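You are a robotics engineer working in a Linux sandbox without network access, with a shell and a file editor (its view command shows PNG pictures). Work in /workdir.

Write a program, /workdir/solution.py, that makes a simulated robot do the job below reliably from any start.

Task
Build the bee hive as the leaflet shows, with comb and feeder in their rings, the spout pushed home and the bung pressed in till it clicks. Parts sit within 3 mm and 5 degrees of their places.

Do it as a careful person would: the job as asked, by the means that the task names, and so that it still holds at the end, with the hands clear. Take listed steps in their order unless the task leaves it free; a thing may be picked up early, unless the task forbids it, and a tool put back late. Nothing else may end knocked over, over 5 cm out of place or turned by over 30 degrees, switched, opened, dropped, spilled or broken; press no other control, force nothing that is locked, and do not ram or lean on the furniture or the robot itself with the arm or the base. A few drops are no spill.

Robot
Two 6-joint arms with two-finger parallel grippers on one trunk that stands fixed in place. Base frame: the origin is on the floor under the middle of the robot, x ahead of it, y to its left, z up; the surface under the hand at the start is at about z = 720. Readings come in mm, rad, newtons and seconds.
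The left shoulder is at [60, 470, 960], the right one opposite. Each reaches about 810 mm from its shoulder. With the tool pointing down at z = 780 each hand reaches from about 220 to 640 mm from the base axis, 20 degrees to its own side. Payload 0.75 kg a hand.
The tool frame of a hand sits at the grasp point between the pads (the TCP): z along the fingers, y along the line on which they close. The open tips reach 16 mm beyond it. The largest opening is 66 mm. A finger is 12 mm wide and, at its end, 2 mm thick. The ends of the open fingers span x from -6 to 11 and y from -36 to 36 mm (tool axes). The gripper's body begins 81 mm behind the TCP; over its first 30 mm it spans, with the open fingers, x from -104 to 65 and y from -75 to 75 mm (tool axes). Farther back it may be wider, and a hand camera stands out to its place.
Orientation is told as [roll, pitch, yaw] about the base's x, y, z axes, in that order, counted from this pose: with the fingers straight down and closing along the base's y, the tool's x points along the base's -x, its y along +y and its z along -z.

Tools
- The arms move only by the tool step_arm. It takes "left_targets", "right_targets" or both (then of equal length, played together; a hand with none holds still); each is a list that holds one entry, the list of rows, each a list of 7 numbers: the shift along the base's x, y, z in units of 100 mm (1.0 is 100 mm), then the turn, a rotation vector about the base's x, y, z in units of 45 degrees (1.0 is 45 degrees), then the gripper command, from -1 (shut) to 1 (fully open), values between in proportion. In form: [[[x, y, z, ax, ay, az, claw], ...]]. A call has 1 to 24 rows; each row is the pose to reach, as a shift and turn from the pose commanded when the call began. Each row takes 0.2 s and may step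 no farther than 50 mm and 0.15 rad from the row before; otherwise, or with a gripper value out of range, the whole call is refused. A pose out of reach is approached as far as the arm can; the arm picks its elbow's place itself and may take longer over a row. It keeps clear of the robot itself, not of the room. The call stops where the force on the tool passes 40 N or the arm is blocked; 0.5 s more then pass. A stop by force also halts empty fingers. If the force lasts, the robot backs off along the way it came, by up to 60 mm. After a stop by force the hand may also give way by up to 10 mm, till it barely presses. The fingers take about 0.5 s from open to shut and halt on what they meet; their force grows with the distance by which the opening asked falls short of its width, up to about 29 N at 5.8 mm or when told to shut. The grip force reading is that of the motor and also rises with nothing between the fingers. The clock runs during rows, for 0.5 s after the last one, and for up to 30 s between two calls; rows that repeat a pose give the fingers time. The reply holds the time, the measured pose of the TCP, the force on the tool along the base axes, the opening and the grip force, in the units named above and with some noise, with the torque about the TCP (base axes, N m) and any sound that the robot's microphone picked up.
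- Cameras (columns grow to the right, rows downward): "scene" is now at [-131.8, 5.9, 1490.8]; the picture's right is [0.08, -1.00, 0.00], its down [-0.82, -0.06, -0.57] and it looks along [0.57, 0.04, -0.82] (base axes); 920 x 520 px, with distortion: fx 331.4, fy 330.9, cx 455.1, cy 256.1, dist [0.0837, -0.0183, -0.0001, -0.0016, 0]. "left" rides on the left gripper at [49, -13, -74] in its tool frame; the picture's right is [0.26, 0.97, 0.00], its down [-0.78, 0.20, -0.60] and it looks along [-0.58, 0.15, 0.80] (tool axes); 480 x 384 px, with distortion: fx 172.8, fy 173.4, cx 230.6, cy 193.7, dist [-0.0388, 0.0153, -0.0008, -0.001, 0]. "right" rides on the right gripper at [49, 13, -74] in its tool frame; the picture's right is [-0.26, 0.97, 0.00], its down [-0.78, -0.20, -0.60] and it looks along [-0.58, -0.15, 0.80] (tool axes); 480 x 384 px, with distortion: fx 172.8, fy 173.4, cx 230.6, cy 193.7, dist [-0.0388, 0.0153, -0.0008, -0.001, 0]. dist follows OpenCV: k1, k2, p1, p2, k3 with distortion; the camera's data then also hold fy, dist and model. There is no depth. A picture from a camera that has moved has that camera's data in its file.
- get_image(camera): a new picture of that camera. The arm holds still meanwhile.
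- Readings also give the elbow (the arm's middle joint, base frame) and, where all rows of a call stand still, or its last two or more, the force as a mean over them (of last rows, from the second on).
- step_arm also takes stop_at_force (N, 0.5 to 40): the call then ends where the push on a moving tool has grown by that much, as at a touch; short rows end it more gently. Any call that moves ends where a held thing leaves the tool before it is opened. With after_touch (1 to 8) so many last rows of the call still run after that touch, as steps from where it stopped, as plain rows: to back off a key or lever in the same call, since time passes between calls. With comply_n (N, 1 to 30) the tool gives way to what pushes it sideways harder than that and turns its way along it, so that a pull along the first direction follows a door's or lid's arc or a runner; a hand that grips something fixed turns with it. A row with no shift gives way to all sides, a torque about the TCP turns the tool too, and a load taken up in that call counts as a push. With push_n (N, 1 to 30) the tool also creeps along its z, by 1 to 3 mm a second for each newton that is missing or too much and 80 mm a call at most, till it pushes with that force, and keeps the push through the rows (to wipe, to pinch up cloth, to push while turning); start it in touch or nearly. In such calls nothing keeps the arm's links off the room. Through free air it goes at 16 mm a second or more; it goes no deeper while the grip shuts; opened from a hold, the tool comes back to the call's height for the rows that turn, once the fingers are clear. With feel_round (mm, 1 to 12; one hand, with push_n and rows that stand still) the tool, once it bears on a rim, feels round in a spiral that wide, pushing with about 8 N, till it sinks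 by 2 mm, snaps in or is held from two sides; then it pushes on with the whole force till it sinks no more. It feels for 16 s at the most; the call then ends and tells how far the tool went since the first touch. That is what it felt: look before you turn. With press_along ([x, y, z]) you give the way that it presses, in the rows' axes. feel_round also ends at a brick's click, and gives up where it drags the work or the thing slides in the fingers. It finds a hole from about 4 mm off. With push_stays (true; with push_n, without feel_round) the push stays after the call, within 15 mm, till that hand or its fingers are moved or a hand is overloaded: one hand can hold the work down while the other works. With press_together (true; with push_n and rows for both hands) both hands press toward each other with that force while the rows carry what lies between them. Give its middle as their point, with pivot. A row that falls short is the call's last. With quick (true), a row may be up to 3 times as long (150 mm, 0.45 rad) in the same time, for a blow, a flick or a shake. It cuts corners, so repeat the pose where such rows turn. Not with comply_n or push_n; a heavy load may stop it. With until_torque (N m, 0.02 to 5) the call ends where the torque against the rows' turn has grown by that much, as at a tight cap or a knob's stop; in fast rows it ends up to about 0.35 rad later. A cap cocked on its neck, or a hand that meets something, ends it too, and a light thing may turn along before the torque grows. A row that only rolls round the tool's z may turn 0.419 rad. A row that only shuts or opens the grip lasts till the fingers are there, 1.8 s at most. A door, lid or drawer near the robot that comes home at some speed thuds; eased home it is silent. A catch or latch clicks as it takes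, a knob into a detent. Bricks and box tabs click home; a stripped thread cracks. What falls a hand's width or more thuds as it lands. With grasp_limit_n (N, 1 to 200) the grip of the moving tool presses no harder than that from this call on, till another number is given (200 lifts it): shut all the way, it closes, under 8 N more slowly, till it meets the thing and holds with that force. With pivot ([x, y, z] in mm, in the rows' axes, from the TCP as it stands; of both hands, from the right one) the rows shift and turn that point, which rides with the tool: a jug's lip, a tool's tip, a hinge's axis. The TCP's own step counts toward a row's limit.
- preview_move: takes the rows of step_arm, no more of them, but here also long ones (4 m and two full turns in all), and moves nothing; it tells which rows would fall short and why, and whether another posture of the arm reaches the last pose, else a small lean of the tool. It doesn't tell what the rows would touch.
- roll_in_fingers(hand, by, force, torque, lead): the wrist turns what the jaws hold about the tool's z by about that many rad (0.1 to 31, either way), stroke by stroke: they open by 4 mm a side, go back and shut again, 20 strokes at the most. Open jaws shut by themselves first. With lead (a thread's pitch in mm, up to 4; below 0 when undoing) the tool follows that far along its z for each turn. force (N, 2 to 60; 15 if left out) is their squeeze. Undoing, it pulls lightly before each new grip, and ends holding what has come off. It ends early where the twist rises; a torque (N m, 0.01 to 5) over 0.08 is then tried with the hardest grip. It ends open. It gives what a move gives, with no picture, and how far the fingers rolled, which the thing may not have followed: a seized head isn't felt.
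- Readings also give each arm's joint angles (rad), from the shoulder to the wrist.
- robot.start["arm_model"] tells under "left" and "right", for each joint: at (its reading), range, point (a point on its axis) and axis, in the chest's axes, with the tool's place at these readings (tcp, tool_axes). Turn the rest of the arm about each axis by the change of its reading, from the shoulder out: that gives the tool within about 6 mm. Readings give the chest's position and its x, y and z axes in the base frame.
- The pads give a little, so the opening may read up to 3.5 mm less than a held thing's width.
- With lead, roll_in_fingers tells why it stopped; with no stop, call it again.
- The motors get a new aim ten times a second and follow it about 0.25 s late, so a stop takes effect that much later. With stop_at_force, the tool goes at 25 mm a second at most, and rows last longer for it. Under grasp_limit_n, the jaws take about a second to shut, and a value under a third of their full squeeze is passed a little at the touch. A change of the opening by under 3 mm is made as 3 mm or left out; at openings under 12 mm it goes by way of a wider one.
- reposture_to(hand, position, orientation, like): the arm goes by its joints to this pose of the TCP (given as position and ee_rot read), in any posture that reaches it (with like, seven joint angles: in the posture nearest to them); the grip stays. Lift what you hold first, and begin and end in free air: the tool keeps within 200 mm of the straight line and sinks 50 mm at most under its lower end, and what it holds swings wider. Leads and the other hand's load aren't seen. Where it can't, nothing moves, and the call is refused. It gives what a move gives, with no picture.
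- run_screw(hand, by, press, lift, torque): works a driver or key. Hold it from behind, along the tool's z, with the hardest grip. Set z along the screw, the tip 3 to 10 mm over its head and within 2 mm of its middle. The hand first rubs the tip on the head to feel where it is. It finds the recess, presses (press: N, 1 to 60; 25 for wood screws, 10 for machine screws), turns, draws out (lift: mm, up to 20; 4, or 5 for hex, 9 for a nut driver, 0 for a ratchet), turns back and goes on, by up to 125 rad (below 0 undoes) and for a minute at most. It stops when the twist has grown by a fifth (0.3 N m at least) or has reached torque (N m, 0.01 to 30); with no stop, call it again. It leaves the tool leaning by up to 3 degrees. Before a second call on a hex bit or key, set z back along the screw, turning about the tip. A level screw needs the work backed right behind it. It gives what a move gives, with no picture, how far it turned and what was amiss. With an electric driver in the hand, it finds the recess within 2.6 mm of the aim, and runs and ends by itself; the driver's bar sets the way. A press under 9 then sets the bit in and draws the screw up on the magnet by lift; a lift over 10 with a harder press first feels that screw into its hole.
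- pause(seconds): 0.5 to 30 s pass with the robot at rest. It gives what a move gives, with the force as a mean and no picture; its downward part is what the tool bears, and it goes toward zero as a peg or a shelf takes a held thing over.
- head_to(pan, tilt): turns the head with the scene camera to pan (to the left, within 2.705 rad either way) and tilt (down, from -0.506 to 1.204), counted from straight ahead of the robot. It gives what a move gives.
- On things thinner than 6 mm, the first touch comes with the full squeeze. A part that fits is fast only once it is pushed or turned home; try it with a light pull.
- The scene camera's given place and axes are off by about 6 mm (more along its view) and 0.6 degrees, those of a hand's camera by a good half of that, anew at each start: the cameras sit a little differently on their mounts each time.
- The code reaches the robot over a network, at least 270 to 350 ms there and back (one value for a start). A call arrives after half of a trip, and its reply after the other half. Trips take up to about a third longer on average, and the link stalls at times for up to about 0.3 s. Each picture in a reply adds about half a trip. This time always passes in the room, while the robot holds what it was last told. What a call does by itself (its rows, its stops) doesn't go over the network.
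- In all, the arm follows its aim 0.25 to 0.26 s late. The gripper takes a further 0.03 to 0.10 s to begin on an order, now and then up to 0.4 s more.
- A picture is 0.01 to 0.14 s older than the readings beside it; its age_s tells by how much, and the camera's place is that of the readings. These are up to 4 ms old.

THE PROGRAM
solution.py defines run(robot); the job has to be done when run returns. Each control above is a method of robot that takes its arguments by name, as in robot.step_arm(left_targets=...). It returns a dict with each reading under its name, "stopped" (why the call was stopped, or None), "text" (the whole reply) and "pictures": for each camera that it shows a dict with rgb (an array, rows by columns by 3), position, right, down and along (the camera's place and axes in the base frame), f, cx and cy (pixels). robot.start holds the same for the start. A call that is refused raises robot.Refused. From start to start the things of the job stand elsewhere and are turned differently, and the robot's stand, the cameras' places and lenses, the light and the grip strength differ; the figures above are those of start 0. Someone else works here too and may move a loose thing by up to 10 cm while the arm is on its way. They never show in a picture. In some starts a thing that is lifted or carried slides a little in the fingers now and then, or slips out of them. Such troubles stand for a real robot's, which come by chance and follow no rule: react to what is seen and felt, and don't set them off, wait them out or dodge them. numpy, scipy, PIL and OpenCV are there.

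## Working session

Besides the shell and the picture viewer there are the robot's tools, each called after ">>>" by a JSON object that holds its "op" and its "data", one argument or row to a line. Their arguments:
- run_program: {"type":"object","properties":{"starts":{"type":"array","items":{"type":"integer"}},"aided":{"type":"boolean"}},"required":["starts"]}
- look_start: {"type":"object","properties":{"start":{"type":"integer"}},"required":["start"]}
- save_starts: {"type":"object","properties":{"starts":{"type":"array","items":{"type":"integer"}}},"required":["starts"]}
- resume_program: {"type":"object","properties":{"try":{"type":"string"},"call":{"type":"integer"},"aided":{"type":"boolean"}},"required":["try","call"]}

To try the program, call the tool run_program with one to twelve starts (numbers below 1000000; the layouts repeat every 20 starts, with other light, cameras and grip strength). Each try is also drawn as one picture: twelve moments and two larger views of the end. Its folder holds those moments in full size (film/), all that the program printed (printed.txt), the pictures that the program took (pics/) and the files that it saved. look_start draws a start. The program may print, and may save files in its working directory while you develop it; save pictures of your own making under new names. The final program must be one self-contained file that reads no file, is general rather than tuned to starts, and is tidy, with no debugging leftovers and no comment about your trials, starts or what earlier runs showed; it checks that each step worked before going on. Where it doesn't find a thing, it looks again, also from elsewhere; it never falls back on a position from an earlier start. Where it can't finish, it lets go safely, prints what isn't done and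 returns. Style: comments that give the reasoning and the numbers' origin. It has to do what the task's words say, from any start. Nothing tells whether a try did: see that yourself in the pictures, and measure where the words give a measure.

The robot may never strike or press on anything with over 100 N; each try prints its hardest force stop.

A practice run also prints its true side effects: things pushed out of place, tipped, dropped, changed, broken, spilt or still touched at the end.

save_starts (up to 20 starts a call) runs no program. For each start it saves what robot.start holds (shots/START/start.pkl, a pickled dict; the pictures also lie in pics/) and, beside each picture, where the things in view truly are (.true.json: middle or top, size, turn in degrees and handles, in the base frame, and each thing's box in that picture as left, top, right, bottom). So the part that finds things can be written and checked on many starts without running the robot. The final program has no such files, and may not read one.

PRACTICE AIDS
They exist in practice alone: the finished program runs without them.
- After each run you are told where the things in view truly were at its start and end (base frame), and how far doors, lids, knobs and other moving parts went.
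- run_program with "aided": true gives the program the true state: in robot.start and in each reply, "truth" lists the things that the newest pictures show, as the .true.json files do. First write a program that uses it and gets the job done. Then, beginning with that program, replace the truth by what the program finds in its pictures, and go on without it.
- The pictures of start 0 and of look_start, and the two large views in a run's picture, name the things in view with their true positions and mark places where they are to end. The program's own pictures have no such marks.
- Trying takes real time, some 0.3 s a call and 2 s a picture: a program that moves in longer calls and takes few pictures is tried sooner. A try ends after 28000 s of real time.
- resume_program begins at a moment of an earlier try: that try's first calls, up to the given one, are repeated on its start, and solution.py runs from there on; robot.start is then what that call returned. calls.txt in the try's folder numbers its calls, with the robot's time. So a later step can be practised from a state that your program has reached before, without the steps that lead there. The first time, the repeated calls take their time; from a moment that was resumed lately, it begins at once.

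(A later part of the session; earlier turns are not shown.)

```bash
cd /workdir; cat src/a_geom.py src/b_shapes.py
```

```text
"""Builds the bee hive of the leaflet with two soft arms and three cameras.

The arms' readings are off by millimetres and degrees, while the pegs and holes
leave about a millimetre. So the program keeps one running estimate (a Kalman
filter) of the arms' errors, the cameras' mounts and every part's pose, and
feeds it by fitting the parts' known edges to the pictures. One hand carries a
part while the other hand's camera watches the joint from the side.

Lengths are in mm. A pose is a 4 x 4 matrix, a twist is (shift, rotation vector).
"""
import contextlib
import copy
import functools
import itertools

import cv2
import numpy as np
from numpy.lib.stride_tricks import sliding_window_view

DEG = np.pi / 180
X, Y, Z = np.eye(3)
TABLE_Z = 720.0
SIDES = ('left', 'right')


class Setback(Exception):
    """A step went wrong in a way that another attempt may mend."""


class NoWay(Setback):
    """An arm has no clear way. It has not moved."""


# ---------------------------------------------------------------- geometry

def first(items):
    return items[0]


def norm(v):
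    return np.sqrt(np.einsum('...i,...i', v, v, dtype=float))


def unit(v):
    return v / (norm(v)[..., None] + 1e-12)


def rot(vector):
    return cv2.Rodrigues(np.asarray(vector, float))[0]


def rotvec(R):
    return cv2.Rodrigues(np.ascontiguousarray(R))[0].ravel()


def pose(R=np.eye(3), p=0):
    T = np.eye(4)
    T[:3, :3], T[:3, 3] = R, p
    return T


def shift(x, y, z):
    return pose(p=(x, y, z))


def turn(axis, degrees):
    return pose(rot(axis * degrees * DEG))


def inv(T):
    return pose(T[:3, :3].T, -T[:3, :3].T @ T[:3, 3])


def apply(T, points):
    return points @ T[:3, :3].T + T[:3, 3]


def nudge(x):
    return pose(rot(x[3:]), x[:3])


def twist(T):
    return np.r_[T[:3, 3], rotvec(T[:3, :3])]


def adjoint(T):
    """Carries a twist from the frame T into the frame that T is given in."""
    A = np.zeros((6, 6))
    A[:3, :3] = A[3:, 3:] = T[:3, :3]
    A[:3, 3:] = np.cross(T[:3, 3], T[:3, :3].T).T
    return A


def between(A, B, share):
    return A @ nudge(twist(inv(A) @ B) * share)


def aligning(a, b):
    """The least rotation that turns the direction a into b."""
    axis = np.cross(a, b)
    return rot(unit(axis) * np.arctan2(norm(axis), a @ b))


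def heading(v):
    return np.arctan2(v[1], v[0]) / DEG


def wrap(degrees):
    return (degrees + 180) % 360 - 180


def spread(mm, degrees, frame=np.eye(4)):
    """Covariance of a twist from its standard deviations along and about a frame's axes."""
    root = adjoint(frame) * np.r_[np.ones(3) * mm, np.ones(3) * degrees * DEG]
    return root @ root.T


def box(x0, x1, y0, y1, z0, z1):
    return [(x0 + x1) / 2, (y0 + y1) / 2, (z0 + z1) / 2,
            abs(x1 - x0) / 2, abs(y1 - y0) / 2, abs(z1 - z0) / 2, 0]


def post(x, y, r, z0, z1):
    return [x, y, (z0 + z1) / 2, r, r, (z1 - z0) / 2, 1]


class Solids:
    """Boxes and cylinders, given as pairs of a pose and a list of box() or post()."""

    def __init__(self, groups):
        rows = np.array([row for _, group in groups for row in group], float)
        poses = np.array([T for T, group in groups for _ in group])
        self.axes, self.half, self.round = poses[:, :3, :3], rows[:, 3:6], rows[:, 6:] > 0
        self.centre = poses[:, :3, 3] + np.einsum('mij,mj->mi', self.axes, rows[:, :3])
        self.size = norm(self.half)

    def distance(self, points, far=70.0):
        """Distance of each point from the nearest solid, below 0 inside, far at most."""
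        middle = points.mean(0)
        near = norm(self.centre - middle) < self.size + norm(points - middle).max() + far
        local = np.abs((points - self.centre[near, None]) @ self.axes[near])
        radial = np.hypot(local[..., 0], local[..., 1])
        local[..., 0] = np.where(self.round[near], radial, local[..., 0])
        local[..., 1] *= ~self.round[near]
        out = local - self.half[near, None]
        return (norm(np.maximum(out, 0)) + np.minimum(out.max(2), 0)).min(0, initial=far)

    def hide(self, points, eye):
        """Which of the points are hidden from the eye."""
        middle = points.sum(0) / max(len(points), 1)
        way = eye - middle
        foot = middle + np.clip((self.centre - middle) @ way / (way @ way), 0, 1)[:, None] * way
        near = norm(self.centre - foot) < self.size + norm(points - middle).max(initial=0)
        start = (points - self.centre[near, None]) @ self.axes[near]
        ray = (eye - points) @ self.axes[near] + 1e-9
        half = self.half[near, None] - 0.4      # so that a solid doesn't hide its own edges
        t1, t2 = (-half - start) / ray, (half - start) / ray
        (x, y, _), (u, v, _) = start.T, ray.T
        a, b = u * u + v * v, x * u + y * v
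        root = np.sqrt(np.maximum(b * b - a * (x * x + y * y - half.T[0] ** 2), 0))
        root[:, ~self.round[near, 0]] = np.inf
        enter = functools.reduce(np.maximum, np.minimum(t1, t2).T, (-b - root) / a)
        leave = functools.reduce(np.minimum, np.maximum(t1, t2).T, (-b + root) / a)
        return ((leave > enter) & (leave > 0) & (leave < 1)).any(1)


# ---------------------------------------------------------------- the kit
# Sizes are those of the kit, measured from close-up pictures. A part's origin
# is the middle of its underside; x runs from peg to peg and -y is the front.

HALF, INNER = 62.5, 44.5            # a frame's outer and inner half width
PEG_X, PEG_R, PEG_H = 53.5, 4.0, 11.0
FLOOR_H, LID_H, BOARD_H = 26.0, 16.0, 8.0
HOLE_Z = 22.4                       # the entrance, over the blue frame's underside
SPOUT_SHANK, SPOUT_LENGTH = 16.0, 44.0
BUNG_SHANK, BUNG_H = 12.0, 28.0


def line(a, b, facing=(0, 0, 0), step=5.0):
    """Rows of (point, tangent, the side from which alone the edge shows)."""
    a, b = np.array(a, float), np.array(b, float)
    n = max(2, round(norm(b - a) / step))
    share = np.linspace(0, 1, n + 2)[1:-1, None]
    return np.c_[a + share * (b - a), np.tile(np.r_[unit(b - a), facing], (n, 1))]


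def circle(x, y, z, r, facing=(0, 0, 0)):
    a = np.linspace(0, 2 * np.pi, int(np.clip(3 * r, 10, 30)), endpoint=False)
    return np.c_[x + r * np.cos(a), y + r * np.sin(a), z + 0 * a,
                 -np.sin(a), np.cos(a), 0 * a, np.tile(facing, (len(a), 1))]


def ring_edges(inner, outer, z0, z1):
    """A low ring: its foot shows outside on the near side, inside on the far side."""
    rows = [circle(0, 0, z1, inner), circle(0, 0, z1, outer)]
    for r, sign in ((inner, -1), (outer, 1)):
        rows.append(circle(0, 0, z0, r))
        rows[-1][:, 6:] = sign * unit(rows[-1][:, :3] * (1, 1, 0)) - 0.3 * Z
    return rows


def moved(T, rows):
    """Moves rows of a point followed by directions."""
    turned = rows[:, 3:].reshape(len(rows), -1, 3) @ T[:3, :3].T
    return np.c_[apply(T, rows[:, :3]), turned.reshape(len(rows), -1)]


def box_edges(solid, step=7.0):
    centre, half = np.array(solid[:3]), np.array(solid[3:6])
    corners = [np.array(c) for c in itertools.product((-1, 1), repeat=3)]
    return np.vstack([line(centre + a * half, centre + b * half, step=step)
                      for a, b in itertools.combinations(corners, 2) if (a != b).sum() == 1])


def grid(xs, ys, zs):
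    return np.array(list(itertools.product(xs, ys, zs)), float)


def spots(points, facing):
    """Rows of (point, normal) at which a surface's colour is looked up."""
    return np.c_[points, np.broadcast_to(facing, points.shape)]


def ring_spots(r, z, facing=None):
    a = np.arange(12) * np.pi / 6
    out = np.c_[np.cos(a), np.sin(a), 0 * a]
    return spots(r * out + z * Z, out if facing is None else facing)


class Shape:
    """What a part fills and what it looks like.

    cones are (x, y, r0, z0, r1, z1): their outlines depend on the viewpoint.
    colours are pairs of a colour's name and spots() of that colour.
    yaws are the turns that a search has to try, twins the further turns after
    which the part looks nearly the same, rest its pose over its footprint.
    """

    def __init__(self, solids, edges, colours, cones=(), yaws=(0,), twins=(), rest=np.eye(4)):
        self.solids, self.edges, self.cones = solids, np.vstack(edges), cones
        self.yaws, self.twins, self.rest = yaws, twins, rest
        self.spots = np.vstack([points for _, points in colours])
        self.spot_colours = np.concatenate(
            [[list(COLOURS).index(name)] * len(points) for name, points in colours])
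        self.body = Solids([(np.eye(4), solids)])
        self.skin = np.vstack([self.edges[::2, :3], self.spots[:, :3]])
        low, high = self.edges[:, :3].min(0), self.edges[:, :3].max(0)
        self.centre, self.half = (low + high) / 2, (high - low) / 2
        self.radius = self.half.max()
        self.round = all(solid[6] for solid in solids)

    def outline(self, eye):
        """Rows of (point, tangent) of the edges that show from the eye."""
        edges = self.edges
        rows = [edges[((eye - edges[:, :3]) * edges[:, 6:]).sum(1) >= 0, :6]]
        for x, y, r0, z0, r1, z1 in self.cones:
            slope = (r1 - r0) / (z1 - z0)
            cos = (r0 + slope * (eye[2] - z0)) / (np.hypot(eye[0] - x, eye[1] - y) + 1e-9)
            if abs(cos) < 1:
                rise = np.linspace(0, z1 - z0, round((z1 - z0) / 3) + 2)[1:-1, None]
                for a in np.arctan2(eye[1] - y, eye[0] - x) + np.arccos(cos) * np.array([-1, 1]):
                    out = np.array([np.cos(a), np.sin(a), 0])
                    along = Z + slope * out
                    rows.append(np.c_[(x, y, z0) + r0 * out + rise * along,
                                      np.tile(unit(along), (len(rise), 1))])
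        rows = np.vstack(rows)
        return rows[~self.body.hide(rows[:, :3], eye)]


def pegs(z):
    """Solids, edges and cones of the two pegs, whose tops are chamfered."""
    xs, neck = (-PEG_X, PEG_X), z + PEG_H - 1.4
    return ([post(x, 0, PEG_R, z, neck) for x in xs] + [post(x, 0, 2.6, neck, z + PEG_H) for x in xs],
            [circle(x, 0, height, PEG_R) for x in xs for height in (z, neck)],
            [(x, 0, PEG_R, z, PEG_R, neck) for x in xs])


def frame_shape(paint, h, inside=()):
    solids, edges, cones = pegs(h)
    solids += [box(s * INNER, s * HALF, -HALF, HALF, 0, h) for s in (-1, 1)]
    solids += [box(-HALF, HALF, s * INNER, s * HALF, 0, h) for s in (-1, 1)]
    edges += list(inside)
    colours = []
    # The paint stops 1.5 mm short of the wood's edges and stands 0.3 mm proud.
    # Where a painted face shows, the paint's rim is the clearer edge, except at
    # a corner that stands against the background.
    x, y, z0, z1 = HALF - 1.2, -HALF - 0.3, 1.4, h - 1.7
    for angle in (0, 90, 180, 270):
        side = [line((-x, y, z1), (x, y, z1), -Y),
                line((-HALF, -HALF, h), (HALF, -HALF, h), Y),
                line((-INNER, -INNER, h), (INNER, -INNER, h))]
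        for s in (-1, 1):
            side += [line((s * x, y, z0), (s * x, y, z1), s * X),
                     line((s * HALF, -HALF, 0), (s * HALF, -HALF, h), -s * X),
                     line((s * 9, y, z0), (s * x, y, z0), -Y)]
        if paint == 'blue' and angle == 0:
            # The entrance lies in a bare patch, 21 wide and 32.4 high.
            side += [line((s * 10.6, y, z0), (s * 10.6, y, 32.4), -Y, 4) for s in (-1, 1)]
            side += [line((-10.6, y, 32.4), (10.6, y, 32.4), -Y, 4),
                     moved(shift(0, -HALF, HOLE_Z) @ turn(X, 90), circle(0, 0, 0, 7.4, Z))]
        T = turn(Z, angle)
        edges.append(moved(T, np.vstack(side)))
        face = grid((-50, -35, -20, 20, 35, 50), [y], (0.3 * h, 0.7 * h))
        colours += [(paint, moved(T, spots(face, -Y))),
                    ('wood', moved(T, spots(grid((-30, 30), [-PEG_X], [h]), Z)))]
    if paint == 'blue':
        return Shape(solids, edges, colours, cones, range(0, 90, 9), (90, 180, 270))
    solids.append(box(-INNER, INNER, -INNER, INNER, 0, 5))
    return Shape(solids, edges, colours, cones, range(0, 90, 9), (90,))


def floor_shape():
    """The origin is under the ring; the landing board adds 30 mm in front."""
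    solids, edges, cones = pegs(FLOOR_H)
    plate = box(-HALF, HALF, -HALF - 30, HALF, 14, FLOOR_H)
    solids += [plate, box(-HALF + 6, HALF - 6, -HALF - 25, HALF - 5, 0, 14)]
    edges += [box_edges(plate, 5)] + ring_edges(27, 31, FLOOR_H, FLOOR_H + 5)
    top = grid((-52, -38, 38, 52), (-65, -40, -15, 20, 50), [FLOOR_H])
    return Shape(solids, edges, [('wood', spots(top, Z))], cones, range(0, 180, 9), (180,))


def lid_shape():
    solids = [box(-HALF, HALF, -HALF, HALF, 0, LID_H)]
    solids += [box(-HALF, HALF, s * 41, s * 57.5, LID_H, 31.5) for s in (-1, 1)]
    edges = [box_edges(solid) for solid in solids]
    edges += [circle(0, 0, LID_H, 9.45)] + [circle(x, 0, LID_H, 4.5) for x in (-PEG_X, PEG_X)]
    xs = (-50, -30, 30, 50)
    colours = [('red', spots(grid(xs + (-10, 10), (-49, 49), [31.5]), Z)),
               ('pink', spots(grid(xs, (-18, 18), [LID_H]), Z))]
    return Shape(solids, edges, colours, yaws=range(0, 180, 9))


def round_shape(colour, tiers, extra=(), **more):
    """A turned part from its tiers (r0, z0, r1, z1)."""
    edges = [circle(0, 0, z, r) for r0, z0, r1, z1 in tiers for r, z in ((r0, z0), (r1, z1))]
    sides = [ring_spots(max(r0, r1), z0 + (z1 - z0) * s)
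             for r0, z0, r1, z1 in tiers for s in (0.3, 0.7)]
    top = ring_spots(0.6 * tiers[-1][2], tiers[-1][3], Z)
    return Shape([post(0, 0, (r0 + r1) / 2, z0, z1) for r0, z0, r1, z1 in tiers],
                 edges + list(extra), [(colour, np.vstack(sides + [top]))],
                 [(0, 0, *tier) for tier in tiers], **more)


def board_shape():
    """A parts board. Its rim, along +y, is on the far side from the robot."""
    solids = [box(-150, 150, -155, 155, 0, BOARD_H), box(-150, 150, 147, 155, 0, 30)]
    top = grid((-138, -70, 0, 70, 138), (-143, -70, 0, 60, 115), [BOARD_H])
    return Shape(solids, [box_edges(solid, 16) for solid in solids],
                 [('grey', spots(top, Z))], yaws=range(-105, -74, 5))


def fingertips_shape():
    """The open fingers' outlines in the tool's frame, as the hands' cameras see them."""
    edges, dark = [], []
    for s in (-1, 1):
        a, b = np.array([8.65, s * 33.1, 16.05]), np.array([-1.5, s * 32.9, 15.7])
        edges += [line(a, b, step=1.3), line(a, a + (7.65, s * 14.45, -36), step=3),
                  line(b, b + (-6.25, s * 1.5, -20), step=2.5)]
        dark += [(3.5 + x * (3 + 0.2 * k), s * 33, 14 - k) for x in (-1, 1) for k in (0, 6, 12)]
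    return Shape([box(0, 1, 0, 1, -200, -199)], edges, [('black', spots(np.array(dark), -Z))])


# A tint is (log green/red, log blue/red, log brightness). Each picture is shifted
# till the table has this one, which takes out the light and the camera's cast.
TABLE_TINT = np.array([-0.44, -0.99, 4.61])
# Mean and scatter of each material's hue (degrees), saturation and brightness.
COLOURS = {
    'grey': ((-114.5, 0.5, 4.75), (5, 0.1, 0.35)),
    'wood': ((-111, 0.78, 5.1), (2.5, 0.1, 0.2)),
    'blue': ((68, 0.7, 4.05), (14, 0.25, 0.4)),
    'green': ((-28, 0.43, 3.8), (24, 0.13, 0.35)),
    'yellow': ((-103.8, 1.77, 4.1), (2, 0.25, 0.3)),
    'red': ((-128.8, 1.87, 4.53), (2.5, 0.3, 0.3)),
    'pink': ((-119.3, 1.21, 4.78), (1.5, 0.13, 0.2)),
    'wax': ((-109.7, 1.18, 4.5), (1.5, 0.2, 0.4)),
    'orange': ((-111, 2.1, 3.9), (2.5, 0.35, 0.4)),
    'cork': ((-113.2, 0.92, 4.65), (1.8, 0.14, 0.45)),
    'straw': ((-106.7, 0.85, 4.7), (1.8, 0.14, 0.45)),
    'black': ((0, 0.2, 3.3), (1000, 0.25, 0.6)),
}

HONEY_FRAME = frame_shape('yellow', 40, ring_edges(16.5, 20, 5, 9) + [
    line((-INNER, y, 5), (INNER, y, 5)) for y in (-34.5, 34.5)])
SHAPES = {
    'lid': lid_shape(),
    'blue frame': frame_shape('blue', 60),
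    'green frame': frame_shape('green', 45, [circle(0, 0, 5, 30)]),
    'first yellow frame': HONEY_FRAME,
    'second yellow frame': HONEY_FRAME,
    'floor': floor_shape(),
    'first board': board_shape(),
    'second board': board_shape(),
    'comb': round_shape('wax', [(r, z, r, z + 4) for r, z in ((25, 2), (24, 10), (22, 18), (18, 26))]),
    'feeder': round_shape('orange', [(15, 0, 17, 27.7)], [circle(0, 0, 27.7, 14.9)]),
    # The spout's z runs from its nose to its mouth, and it rests on its side.
    'spout': round_shape('straw', [(6.85, 0, 6.85, SPOUT_SHANK),
                                   (11, SPOUT_SHANK, 11, SPOUT_LENGTH)],
                         [circle(0, 0, SPOUT_LENGTH, 5.7)], yaws=range(0, 360, 20),
                         rest=shift(22, 0, 11) @ turn(Y, -90)),
    'bung': round_shape('cork', [(9, 0, 9, BUNG_SHANK), (13.8, BUNG_SHANK, 13.8, BUNG_H)]),
}
FINGERTIPS = fingertips_shape()
BOARDS = ('first board', 'second board')
```

```bash
cd /workdir; cat src/c_vision.py src/d_arm.py
```

```text
# ---------------------------------------------------------------- pictures

DIRECTIONS = 12     # edge directions are told apart in steps of 15 degrees
BORDER = 60         # px of empty margin round the evidence maps


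class Picture:
    """A camera's picture and the evidence of edges and colours in it."""

    def __init__(self, camera, data):
        self.camera = camera
        self.rgb = np.asarray(data['rgb'], np.float32)
        self.size = np.array(self.rgb.shape[1::-1])
        self.K = np.array([[data['f'], 0, data['cx']], [0, data['fy'], data['cy']], [0, 0, 1]])
        self.dist = np.array(data['dist'], float)
        u, _, v = np.linalg.svd(np.array([data['right'], data['down'], data['along']]).T)
        self.told = pose(u @ v, data['position'])
        self.maps = None

    def pixels(self, points):
        """Projects points of the camera's frame; those behind it land far outside."""
        xy = points[..., :2] / np.maximum(points[..., 2:], 1e-3)
        x, y = xy[..., 0], xy[..., 1]
        r2 = np.minimum(x * x + y * y, 3)
        k1, k2, p1, p2 = self.dist[:4]
        gain = 1 + k1 * r2 + k2 * r2 * r2
        bent = np.stack([x * gain + 2 * p1 * x * y + p2 * (r2 + 2 * x * x),
                         y * gain + 2 * p2 * x * y + p1 * (r2 + 2 * y * y)], -1)
        return bent * self.K.diagonal()[:2] + self.K[:2, 2]

    def ray(self, uv):
        xy = cv2.undistortPoints(np.reshape(uv, (1, 1, 2)).astype(float), self.K, self.dist)
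        return unit(np.r_[xy.ravel(), 1])

    def within(self, uv):
        return ((uv > 3) & (uv < self.size - 4)).all(-1)

    def sample(self, uv):
        uv = uv.astype(np.float32)
        return cv2.remap(self.rgb, uv[..., 0], uv[..., 1], cv2.INTER_CUBIC,
                         borderMode=cv2.BORDER_REPLICATE)

    def shades(self):
        """Hue, saturation and brightness of each pixel, balanced on the table."""
        log = np.log(cv2.GaussianBlur(self.rgb, (0, 0), 0.6) + 10)
        tints = np.dstack([log[..., 1] - log[..., 0], log[..., 2] - log[..., 0], log.mean(2)])
        table = grid(range(300, 720, 10), range(-600, 600, 10), [TABLE_Z])
        uv = self.pixels(apply(inv(self.told), table))
        u, v = uv[self.within(uv)].astype(int).T
        offsets, cast = tints[v, u] - TABLE_TINT, np.zeros(3)
        for _ in range(8):      # mean shift to the commonest tint near the table's
            weight = np.exp(-0.5 * (((offsets - cast) / (0.07, 0.15, 0.3)) ** 2).sum(1))
            cast = weight @ offsets / (weight.sum() + 5)
        a, b, brightness = np.moveaxis(tints - np.float32(cast), 2, 0)
        return np.degrees(np.arctan2(b, a)), np.hypot(a, b), brightness

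    def prepare(self):
        """One map of 0 to 1 for each edge direction, then one for each colour."""
        log = cv2.GaussianBlur(np.log(self.rgb + 12), (0, 0), 0.9)
        gx, gy = cv2.Sobel(log, -1, 1, 0) / 8, cv2.Sobel(log, -1, 0, 1) / 8
        xx, xy, yy = (gx * gx).sum(2), (gx * gy).sum(2), (gy * gy).sum(2)
        maps = []
        for a in np.arange(DIRECTIONS) * np.pi / DIRECTIONS:
            c, s = float(np.cos(a)), float(np.sin(a))
            across = np.maximum(xx * c * c + 2 * xy * c * s + yy * s * s, 0)
            edge = np.maximum(np.sqrt(across) - 1.5 * np.sqrt(np.abs(xx + yy - across)), 0)
            maps.append(cv2.GaussianBlur(edge / (edge + 0.05), (0, 0), 0.9))
        shades = self.shades()
        for mean, scatter in COLOURS.values():
            off = sum(((shade - m) / s) ** 2 for shade, m, s in zip(shades, mean, scatter))
            maps.append(1 / (1 + (off / 6) ** 2))
        self.maps = np.pad(np.array(maps), ((0, 0), (BORDER, BORDER), (BORDER, BORDER)))

    def edge_offsets(self, uv, normal, reach):
        """How far along each normal the likeliest edge lies, and its weight."""
        steps = np.arange(-reach - 1, reach + 1.01, 0.5)
        across = uv[:, None] + steps[:, None] * normal[:, None]
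        along = (normal[:, ::-1] * (1, -1))[:, None]
        profile = sum(self.sample(across + k * along) for k in (-1, 0, 1)) / 3
        slope, steps = norm(profile[:, 2:] - profile[:, :-2]), steps[2:-2]
        before, middle, after = slope[:, :-2], slope[:, 1:-1], slope[:, 2:]
        peaks = (middle >= before) & (middle > after) & (middle > 3)    # 3: the grain
        merit = peaks * np.sqrt(middle) * np.exp(-(steps / reach) ** 2)
        best = np.arange(len(uv)), merit.argmax(1)
        a, b, c = before[best], middle[best], after[best]
        offset = steps[best[1]] + 0.25 * (a - c) / np.minimum(a - 2 * b + c, -1e-6)
        return np.where(peaks[best], offset, 0), peaks[best] * b / (b + 8)


class Sight:
    """One shape in one picture. Poses are the part's, in the camera's frame."""

    def __init__(self, picture, shape, blockers):
        self.picture, self.shape, self.blockers = picture, shape, blockers

    def shows(self, T, points):
        seen = apply(T, points)
        return self.picture.within(self.picture.pixels(seen)) & ~self.blockers.hide(seen, 0 * Z)

    def edges(self, T):
        """The edges in view, and their share of those that the part turns to us."""
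        rows = self.shape.outline(inv(T)[:3, 3])
        shown = self.shows(T, rows[:, :3])
        return rows[shown], shown.mean() if len(rows) else 0

    def project(self, T, rows):
        uv = self.picture.pixels(apply(T, rows[:, :3]))
        along = unit(self.picture.pixels(apply(T, rows[:, :3] + 0.2 * rows[:, 3:])) - uv)
        return uv, along[:, ::-1] * (-1, 1)

    def evidence(self, T, reach):
        """Mean edge and colour evidence for all shifts of up to reach px."""
        shape, picture = self.shape, self.picture
        windows = sliding_window_view(picture.maps, (2 * reach + 1,) * 2, (1, 2))

        def total(channel, uv, weight):
            u, v = (np.round(uv).astype(int) + BORDER - reach).T
            return np.tensordot(np.float32(weight), windows[channel, v, u], 1)

        rows, share = self.edges(T)
        uv, normal = self.project(T, rows)
        direction = np.round(np.arctan2(normal[:, 1], normal[:, 0]) / np.pi * DIRECTIONS)
        # A few edges would match anything, so over half hidden counts against a pose.
        edge = total(direction.astype(int) % DIRECTIONS, uv,
                     np.full(len(uv), min(1, 2 * share) / max(len(uv), 1)))
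        eye, points = inv(T)[:3, 3], shape.spots[:, :3]
        facing = (unit(eye - points) * shape.spots[:, 3:]).sum(1) - 0.15
        shown = (facing > 0) & self.shows(T, points) & ~shape.body.hide(points, eye)
        # Each colour that should show has to be there, hence the geometric mean.
        colours = []
        for index in np.unique(shape.spot_colours):
            these = shown & (shape.spot_colours == index)
            if facing[these].sum() > 1:
                colours.append(total(DIRECTIONS + index, picture.pixels(apply(T, points[these])),
                                     facing[these] / facing[these].sum()))
        return edge, np.prod(colours, 0) ** (1 / len(colours)) if colours else 0 * edge

    def match(self, T, reach):
        """The best shift of the pose across the picture, as (score, pose)."""
        edge, colour = self.evidence(T, reach)
        score = edge * (0.1 + colour)
        v, u = np.unravel_index(score.argmax(), score.shape)
        centre = apply(T, self.shape.centre)
        there = self.picture.ray(self.picture.pixels(centre) + (u - reach, v - reach))
        return score[v, u], pose(aligning(centre, there)) @ T

    def support(self, T):
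        """Edges that are found speak for a pose, edges that are missing against it."""
        return (self.evidence(T, 1)[0].max() - 0.25) * len(self.edges(T)[0])

    def hunt(self, T, doubt, reach):
        """The likeliest few poses within the doubt: random tries, ever closer round the best."""
        root, rng = np.linalg.cholesky(doubt), np.random.default_rng(0)
        centre, best = self.shape.centre, [T]
        for scale, reach in ((1, reach), (0.8, min(reach, 10)), (0.5, 5), (0.3, 3))[:2 + 2 * (reach > 8)]:
            tries = list(best)
            for seed in itertools.islice(itertools.cycle(best), 28):
                U = seed @ nudge(scale * root @ rng.standard_normal(6))
                tries.append(pose(aligning(apply(U, centre), apply(seed, centre))) @ U)
            best = [U for _, U in sorted((self.match(U, reach) for U in tries), key=first)[-4:]]
        return best

    def fit(self, T, doubt, reaches=(4, 3, 2, 1.5, 1.5)):
        """Fits the edges, starting at T; doubt is the covariance that ties the fit to T.

        Gives the pose, the information that the edges alone hold about a twist
        of it (matrix and vector), and the share of the edges that were met.
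        """
        start, tie = T, np.linalg.inv(doubt)
        for reach in reaches:
            rows, _ = self.edges(T)
            if len(rows) < 12:
                return T, np.zeros((6, 6)), np.zeros(6), 0
            points = rows[:, :3]
            uv, normal = self.project(T, rows)
            offset, strength = self.picture.edge_offsets(uv, normal, reach)
            slope = np.stack([((self.picture.pixels(apply(T, points + 0.1 * e)) - uv) * normal).sum(1)
                              for e in np.eye(3)], 1) / 0.1
            J = np.c_[slope, np.cross(points, slope)]
            J[:, 5] *= not self.shape.round
            back, x = twist(inv(T) @ start), np.zeros(6)
            for _ in range(4):
                # Neighbouring points err alike: all count as 30 points of 0.3 px.
                met = strength / (1 + ((offset - J @ x) / (0.35 * reach)) ** 2) ** 2
                weighted = J.T * met * min(1, 30 / len(rows)) / 0.3 ** 2
                x = np.linalg.solve(weighted @ J + tie, weighted @ offset + tie @ back)
            T = T @ nudge(x)
        return T, weighted @ J, weighted @ (offset - J @ x), met.mean()


# ---------------------------------------------------------------- the arms
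# Link lengths and joint ranges are those of robot.start['arm_model'].

SHOULDER = {'left': np.array([60.0, 470, 960]), 'right': np.array([60.0, -470, 960])}
MIRROR = {'left': -1, 'right': 1}       # the left arm counts joints 1, 4 and 6 the other way
UPPER_ARM, FOREARM, WRIST_TO_TCP = np.array([60.0, 0, 300]), 300.0, 199.8
JOINT_RANGE = np.array([[-3.05, -1.81, 0.03, -3.05, -1.83, -3.05],
                        [3.05, 1.22, 3.10, 3.05, 2.19, 3.05]])
DOWN = turn(Y, 180)                     # the tool's pose at roll = pitch = yaw = 0
# A finger's half width and thickness along the tool's z; its middle is at x = 3.
FINGER = np.array([[-75, 23, 26], [-45, 30, 26], [-20, 17, 19], [0, 10, 8.5], [16, 5.2, 2]])
FULL_OPENING = 66.0
PAD = shift(3, 0, 8)                    # midway between the spots with which the fingers hold
GRIPPER = [box(-22, 26, -75, 75, -103, -72),        # the fingers' rail
           box(26, 60, -36, 36, -100, -73),         # the camera
           box(-104, -22, -40, 40, -150, -100),     # the housing
           box(-40, 45, -45, 45, -200, -100)]       # motor and wrist


def links(side, q):
    """Points on the six joints' axes, these axes, and the tool's pose."""
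    sign = MIRROR[side]
    A = rot(Z * sign * q[0])
    B = A @ rot(Y * q[1])
    C = B @ rot(Y * q[2])
    D = C @ rot(Z * sign * q[3])
    R = D @ rot(Y * q[4]) @ rot(Z * sign * q[5])
    shoulder = SHOULDER[side]
    elbow = shoulder + B @ UPPER_ARM
    wrist = elbow + C[:, 2] * FOREARM
    return (np.array([shoulder, shoulder, elbow, wrist, wrist, wrist]),
            np.array([sign * Z, A[:, 1], A[:, 1], sign * C[:, 2], D[:, 1], sign * R[:, 2]]),
            pose(R, wrist + R[:, 2] * WRIST_TO_TCP))


def forward(side, q):
    return links(side, q)[2]


def jacobian(side, q, point=0 * Z):
    """The twist about a point, in base axes, that each joint gives the tool."""
    points, axes, _ = links(side, q)
    return np.c_[np.cross(axes, point - points), axes].T


def inverse(side, T):
    """Joint angles with the elbow up and the wrist bent forward, or None."""
    wrist = T[:3, 3] - T[:3, 2] * WRIST_TO_TCP - SHOULDER[side]
    a, b, c = norm(UPPER_ARM), FOREARM, norm(wrist)
    if not 50 < c < a + b:
        return None
    azimuth = np.arctan2(wrist[1], wrist[0])
    zenith = np.arccos(wrist[2] / c)
    upper = zenith - np.arccos((a * a + c * c - b * b) / (2 * a * c))
    upper -= np.arctan2(UPPER_ARM[0], UPPER_ARM[2])
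    fore = zenith + np.arccos((b * b + c * c - a * a) / (2 * b * c))
    M = (rot(Z * azimuth) @ rot(Y * fore)).T @ T[:3, :3]
    sign = MIRROR[side]
    return np.array([sign * azimuth, upper, fore - upper, sign * np.arctan2(M[1, 2], M[0, 2]),
                     np.arccos(np.clip(M[2, 2], -1, 1)), sign * np.arctan2(M[2, 1], -M[2, 0])])


def finger_size(z):
    return np.interp(z, FINGER[:, 0], FINGER[:, 1]), np.interp(z, FINGER[:, 0], FINGER[:, 2])


def arm_solids(side, q, opening, margin=0):
    """The arm as groups for Solids; the links are cylinders of 45 mm radius."""
    points, _, tool = links(side, q)
    hand = list(GRIPPER)
    cuts = (16, 8, 0, -10, -20, -45, -75)
    for z1, z0 in zip(cuts, cuts[1:]):
        width, thickness = np.maximum(finger_size(z0), finger_size(z1))
        hand += [box(PAD[0, 3] - width - margin, PAD[0, 3] + width + margin,
                     s * (opening / 2 - margin), s * (opening / 2 + thickness + margin),
                     z0, z1 + margin) for s in (-1, 1)]
    return [(tool, hand)] + [(pose(aligning(Z, b - a), a), [post(0, 0, 45, -30, norm(b - a) + 30)])
                             for a, b in (points[1:3], points[2:4])]


def hand_points(opening):
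    """Points on the hand's skin in the tool's frame, and the extra room each needs."""
    fingers = []
    for z in (16, 10, 3, -5, -14, -24, -34, -45, -58, -70):
        width, thickness = finger_size(z)
        fingers += [(PAD[0, 3] + x * width, s * (opening / 2 + y * thickness), z) for s in (-1, 1)
                    for x, y in ((-1, 0), (0, 0), (1, 0), (-0.6, 1), (0.6, 1))]
    body = np.vstack([box_edges(solid, 16)[:, :3] for solid in GRIPPER])
    return np.vstack([fingers, body]), np.r_[np.zeros(len(fingers)), np.full(len(body), 5.0)]
```

```bash
cd /workdir; cat src/e_world.py
```

```text
# ---------------------------------------------------------------- the estimate

# The joints read wrong by an offset that stays, chiefly in the wrist (the 2 to 6
# degrees of the robot's data), and by a wobble that changes with posture and load.
OFFSET = np.array([0.6, 0.6, 0.6, 3.0, 3.0, 3.0]) * DEG
WOBBLE = np.array([0.03, 0.04, 0.04, 0.07, 0.07, 0.07]) * DEG
GOOD_SCORE = 0.3        # edges times colour; chance matches stay below 0.25
GOOD_FIT = 0.36         # share of edges met; chance fits on wood grain stay below 0.3


class World:
    """A Kalman filter over a tree of frames: tools, cameras and parts.

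    Each frame but the tools has a parent (None is the base), a pose in it, and
    six states for a twist of that pose. A held part hangs on its tool, a built
    one on the floor, so a picture of any of them tells about all that it rides on.
    """

    def __init__(self):
        blocks = [f'{side} {kind}' for side in SIDES for kind in ('offset', 'wobble', 'camera')]
        blocks += ['scene camera', *SHAPES]
        self.slot = {name: slice(6 * i, 6 * i + 6) for i, name in enumerate(blocks)}
        self.P = np.zeros((6 * len(blocks),) * 2)
        self.parent, self.local, self.errors = {}, {}, {}
        self.q, self.opening = {}, {}
        for side in SIDES:
            for kind, sigma in (('offset', OFFSET), ('wobble', WOBBLE)):
                self.errors[f'{side} {kind}'] = np.zeros(6)
                self.loosen(f'{side} {kind}', np.diag(sigma ** 2))

    def parts(self):
        return [name for name in SHAPES if name in self.local]

    def error(self, side):
        return self.errors[f'{side} offset'] + self.errors[f'{side} wobble']

    def joints(self, side):
        return self.q[side] + self.error(side)

    def read(self, side, q):
        """Takes new joint readings. The wobble is renewed over some 0.3 rad of travel."""
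        keep = np.exp(-np.abs(q - self.q.get(side, q)).max() / 0.3)
        self.q[side], name = q, f'{side} wobble'
        self.errors[name] *= keep
        self.P[self.slot[name]] *= keep
        self.P[:, self.slot[name]] *= keep
        self.loosen(name, (1 - keep ** 2) * np.diag(WOBBLE ** 2))

    def locate(self, name):
        """A frame's pose, and its twist about the base's origin by each state."""
        if name is None or name in SIDES:
            T, J = np.eye(4), np.zeros((6, len(self.P)))
            if name:
                T = forward(name, self.joints(name))
                for kind in ('offset', 'wobble'):
                    J[:, self.slot[f'{name} {kind}']] = jacobian(name, self.joints(name))
            return T, J
        T, J = self.locate(self.parent[name])
        T = T @ self.local[name]
        J[:, self.slot[name]] += adjoint(T)
        return T, J

    def pose(self, name):
        return self.locate(name)[0]

    def relative(self, a, b):
        """The pose of b in a, and the twist of b in its own frame by each state."""
        (A, JA), (B, JB) = self.locate(a), self.locate(b)
        return inv(A) @ B, adjoint(inv(B)) @ (JB - JA)

    def doubt(self, a, b):
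        J = self.relative(a, b)[1]
        return J @ self.P @ J.T

    def loosen(self, name, covariance):
        self.P[self.slot[name], self.slot[name]] += covariance

    def put(self, name, parent, T, covariance):
        """Forgets what was known of a frame and starts it anew."""
        self.parent[name], self.local[name] = parent, T
        self.P[self.slot[name]] = self.P[:, self.slot[name]] = 0
        self.loosen(name, covariance)

    def forget(self, name):
        self.local.pop(name, None)
        self.parent.pop(name, None)

    def attach(self, name, parent, covariance):
        """Hangs a part on another frame, where it is now."""
        A = np.eye(len(self.P))
        self.local[name], A[self.slot[name]] = self.relative(parent, name)
        self.parent[name], self.P = parent, A @ self.P @ A.T
        self.loosen(name, covariance)

    def pinch(self, name, side, G):
        """Hangs a part on a hand that has shut on it, aiming at the grasp G.

        The flat pads centre the part and square it up. How it lies in their plane stays open.
        """
        self.attach(name, side, spread((0.5, 3, 0.5), (3, 1, 3), G @ PAD))
        fixed = [1, 3, 5]

        def measure():
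            T, J = self.relative(name, side)
            return twist(inv(T) @ G)[fixed], J[fixed]

        self.update(measure, spread(0.5, (1.2, 0, 0.7))[fixed][:, fixed])

    def slip(self, name, amount):
        """Allows that a held part has slid and turned between the pads, by mm and degrees."""
        pad = inv(self.local[name]) @ PAD
        self.loosen(name, amount ** 2 * spread((1, 0.15, 1), (0.5, 1.2, 0.2), pad))

    def update(self, measure, R, gate=np.inf):
        """Takes in measure() = (residual, its Jacobian), unless it is too unlikely."""
        total = np.zeros(len(self.P))
        for _ in range(3):
            residual, H = measure()
            innovation = residual + H @ total
            weight = np.linalg.inv(H @ self.P @ H.T + R)
            if not total.any() and innovation @ weight @ innovation > gate:
                return False
            K = self.P @ H.T @ weight
            step = K @ innovation - total
            total += step
            for name in self.errors:
                self.errors[name] += step[self.slot[name]]
            for name in self.local:
                self.local[name] = self.local[name] @ nudge(step[self.slot[name]])
        A = np.eye(len(self.P)) - K @ H
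        self.P = A @ self.P @ A.T + K @ R @ K.T
        return True

    def footprint(self, name):
        return self.pose(name) @ inv(SHAPES[name].rest)

    def area(self):
        """Corners of the table's area that holds the kit: the boards and a margin."""
        if not all(board in self.local for board in BOARDS):
            return np.array([270.0, -680]), np.array([720.0, 680])
        centres = np.array([self.pose(board)[:2, 3] for board in BOARDS])
        x = centres[:, 0].mean()
        return (np.array([x - 205, centres[:, 1].min() - 350]),
                np.array([x + 215, centres[:, 1].max() + 350]))

    def ground(self, name, F):
        """The height at which a part with this footprint stands level, else None."""
        shape = SHAPES[name]
        if name in BOARDS:
            return TABLE_Z
        centre = apply(F @ shape.rest, shape.centre)
        skin = apply(F @ shape.rest, shape.skin)
        for board in set(BOARDS) & set(self.local):
            inside = (150, 155) - np.abs(apply(inv(self.pose(board)), np.vstack([centre, skin]))[:, :2])
            if inside[0].min() > 10:
                return TABLE_Z + BOARD_H
            if inside.min(1).max() > -5:
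                return None     # it may hang over the board's edge
        return TABLE_Z

    def stand(self, name):
        """Takes in that a loose part stands level on the table or on a board."""
        height = self.ground(name, self.footprint(name))
        sigma = np.array([0.2, 0.15 * DEG, 0.15 * DEG])
        if height is None:
            height, sigma = TABLE_Z + BOARD_H / 2, np.array([3, 4 * DEG, 4 * DEG])

        def measure():
            F, J = self.footprint(name), self.locate(name)[1]
            rise = np.r_[Z, np.cross(F[:3, 3], Z)] @ J
            return np.r_[height - F[2, 3], np.cross(F[:3, 2], Z)[:2]], np.vstack([rise, J[3:5]])

        return self.update(measure, np.diag(sigma ** 2), gate=30)

    def groups(self, leave_out=(), margin=0):
        """Groups for Solids of all parts and arms but the named ones."""
        groups = [(self.pose(name), SHAPES[name].solids)
                  for name in self.parts() if name not in leave_out]
        for side in SIDES:
            if side not in leave_out:
                groups += arm_solids(side, self.joints(side), self.opening[side], margin)
        return groups

    def sight(self, picture, name):
        view = inv(self.pose(f'{picture.camera} camera'))
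        # A board lies under the other parts, and a misplaced one would hide their feet.
        groups = self.groups((name, *BOARDS), margin=1.5)
        blockers = Solids([(view @ T, rows) for T, rows in groups])
        return Sight(picture, SHAPES.get(name, FINGERTIPS), blockers)

    def track(self, picture, name, untwin=False):
        """Fits a part near its expected pose and takes that in; tells whether it could.

        Given a hand's name it fits the open fingertips, which places that hand's camera.
        """
        camera, sight = f'{picture.camera} camera', self.sight(picture, name)
        shape = sight.shape
        T, doubt = self.relative(camera, name)[0], self.doubt(camera, name)
        centre = apply(T, shape.centre)
        about = adjoint(shift(*-shape.centre))
        sigma = np.sqrt((about @ doubt @ about.T).diagonal())
        reach = 3 * sigma[:3].max() * picture.K[0, 0] / norm(centre)
        starts = [T] + (sight.hunt(T, doubt + spread(0.1, 0.1), int(min(reach, 45))) if reach > 3 else [])

        def merit(fit):
            x = twist(inv(T) @ fit[0])
            surprise = x @ np.linalg.solve(doubt + spread(0.5, 0.5), x)
            return fit[3] * min(1, 3 * sight.edges(fit[0])[1]) - 0.002 * surprise

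        T, information, pull, met = max((sight.fit(U, 4 * doubt + spread(0.5, 0.5)) for U in starts), key=merit)
        rows, share = sight.edges(T)
        if len(rows) < 15 or (share < 0.2 and reach > 12):
            return False
        if met < GOOD_FIT + max(0, 4 / len(rows) - 0.06) and sight.match(T, 0)[0] < GOOD_SCORE:
            return False
        if untwin:
            T, information, pull = self.untwin(sight, name, T, information, pull)
        R = np.linalg.inv(information + np.linalg.inv(spread(200, 200)))
        pull = R @ pull

        def measure():
            expected, J = self.relative(camera, name)
            return twist(inv(expected) @ T) + pull, J

        # However many edges there are, blur and shading shift them all by a part of
        # a pixel. That much doubt stays across the view, and in proportion along it.
        bias = (0.15 if picture.camera in SIDES else 0.4) * norm(centre) / picture.K[0, 0]
        # The shapes' own sizes are no surer than 0.25 mm, and in a partial view no errors cancel.
        bias = np.hypot(bias, 0.25) / min(1, 2 * share)
        depth = np.r_[T[:3, :3].T @ centre, 0 * Z] * bias / shape.radius
        R += np.outer(depth, depth) + spread(bias, (1 + shape.round) * bias / shape.radius / DEG,
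                                             shift(*rows[:, :3].mean(0)))
        if name in SIDES:       # the fingertips' own outline is known no better than this
            R += spread(0.4, 0.3)
        return self.update(measure, R, gate=35)

    def follow(self, picture, name):
        """Tracks a held part. Where that fails, it allows for ever more of a slide."""
        P = self.P.copy()
        for amount in (0, 4, 8):
            self.slip(name, amount)
            if self.track(picture, name):
                return True
        self.P = P
        return False

    def untwin(self, sight, name, T, information, pull):
        """Turns a part round if its pegs or its entrance show better that way."""
        shape = SHAPES[name]
        twins = [shift(*shape.centre) @ turn(Z, angle) @ shift(*-shape.centre) for angle in shape.twins]
        support, twin = max(((sight.support(T @ twin), twin) for twin in twins),
                            key=first, default=(-np.inf, None))
        if support < sight.support(T) + 2:
            return T, information, pull
        A = np.eye(len(self.P))
        A[self.slot[name], self.slot[name]] = adjoint(inv(twin))
        self.local[name], self.P = self.local[name] @ twin, A @ self.P @ A.T
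        return sight.fit(T @ twin, spread(3, 3), (2, 1.5))[:3]

    def search(self, picture, name, around=None, radius=np.inf):
        """Looks for a part standing on the table. Gives (score, footprint), best first."""
        shape, sight = SHAPES[name], self.sight(picture, name)
        camera = self.pose(f'{picture.camera} camera')
        view, height = inv(camera), TABLE_Z + (name not in BOARDS) * BOARD_H / 2
        middle = apply(shape.rest, shape.centre)
        taken = [(inv(self.pose(other)), SHAPES[other]) for other in self.parts()
                 if other != name and (other in BOARDS) == (name in BOARDS)]
        low, high = self.area()

        def footprint(spot, yaw):
            return shift(*spot[:2], height) @ turn(Z, yaw) @ shift(*-middle[:2], 0)

        def attempt(spot, yaw, reach):
            score, T = sight.match(view @ footprint(spot, yaw) @ shape.rest, reach)
            ray = camera[:3, :3] @ apply(T, shape.centre)
            spot = camera[:3, 3] + ray * (height + middle[2] - camera[2, 3]) / ray[2]
            gaps = [norm(np.maximum(np.abs(apply(into, spot) - other.centre) - other.half, 0))
                    for into, other in taken]
            free = min(gaps, default=np.inf) > 0.5 * shape.radius
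            return score * (free and (low < spot[:2]).all() and (spot[:2] < high).all()), spot, yaw

        # Within a tile of a ninth of the camera's height the perspective hardly
        # changes, so there the part's picture can simply be shifted about.
        tile = max(20, (camera[2, 3] - height) / 9)
        found = []
        for spot in grid(*map(np.arange, low, high + tile / 2, (tile, tile)), [height + middle[2]]):
            seen = apply(view, spot)
            if not picture.within(picture.pixels(seen)) or seen[2] < 0.5 * norm(seen):
                continue
            if around is not None and norm(spot[:2] - around[:2]) > radius + tile:
                continue
            reach = int(min(0.65 * tile * picture.K[0, 0] / seen[2], 30))
            T = view @ footprint(spot, shape.yaws[0]) @ shape.rest
            if sight.evidence(T, reach)[1].max() > 0.25:
                found.append(max((attempt(spot, yaw, reach) for yaw in shape.yaws), key=first))
        found.sort(key=first, reverse=True)
        steps = (-5, -2.5, 0, 2.5, 5) if len(shape.yaws) > 1 else (0,)
        results = []
        for _, spot, yaw in found[:8]:
            _, spot, yaw = max((attempt(spot, yaw + step, 4) for step in steps), key=first)
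            score, spot, yaw = max((attempt(spot, yaw + twin, 1) for twin in (0, *shape.twins)), key=first)
            results.append((score, footprint(spot, yaw)))
        return sorted(results, key=first, reverse=True)
```

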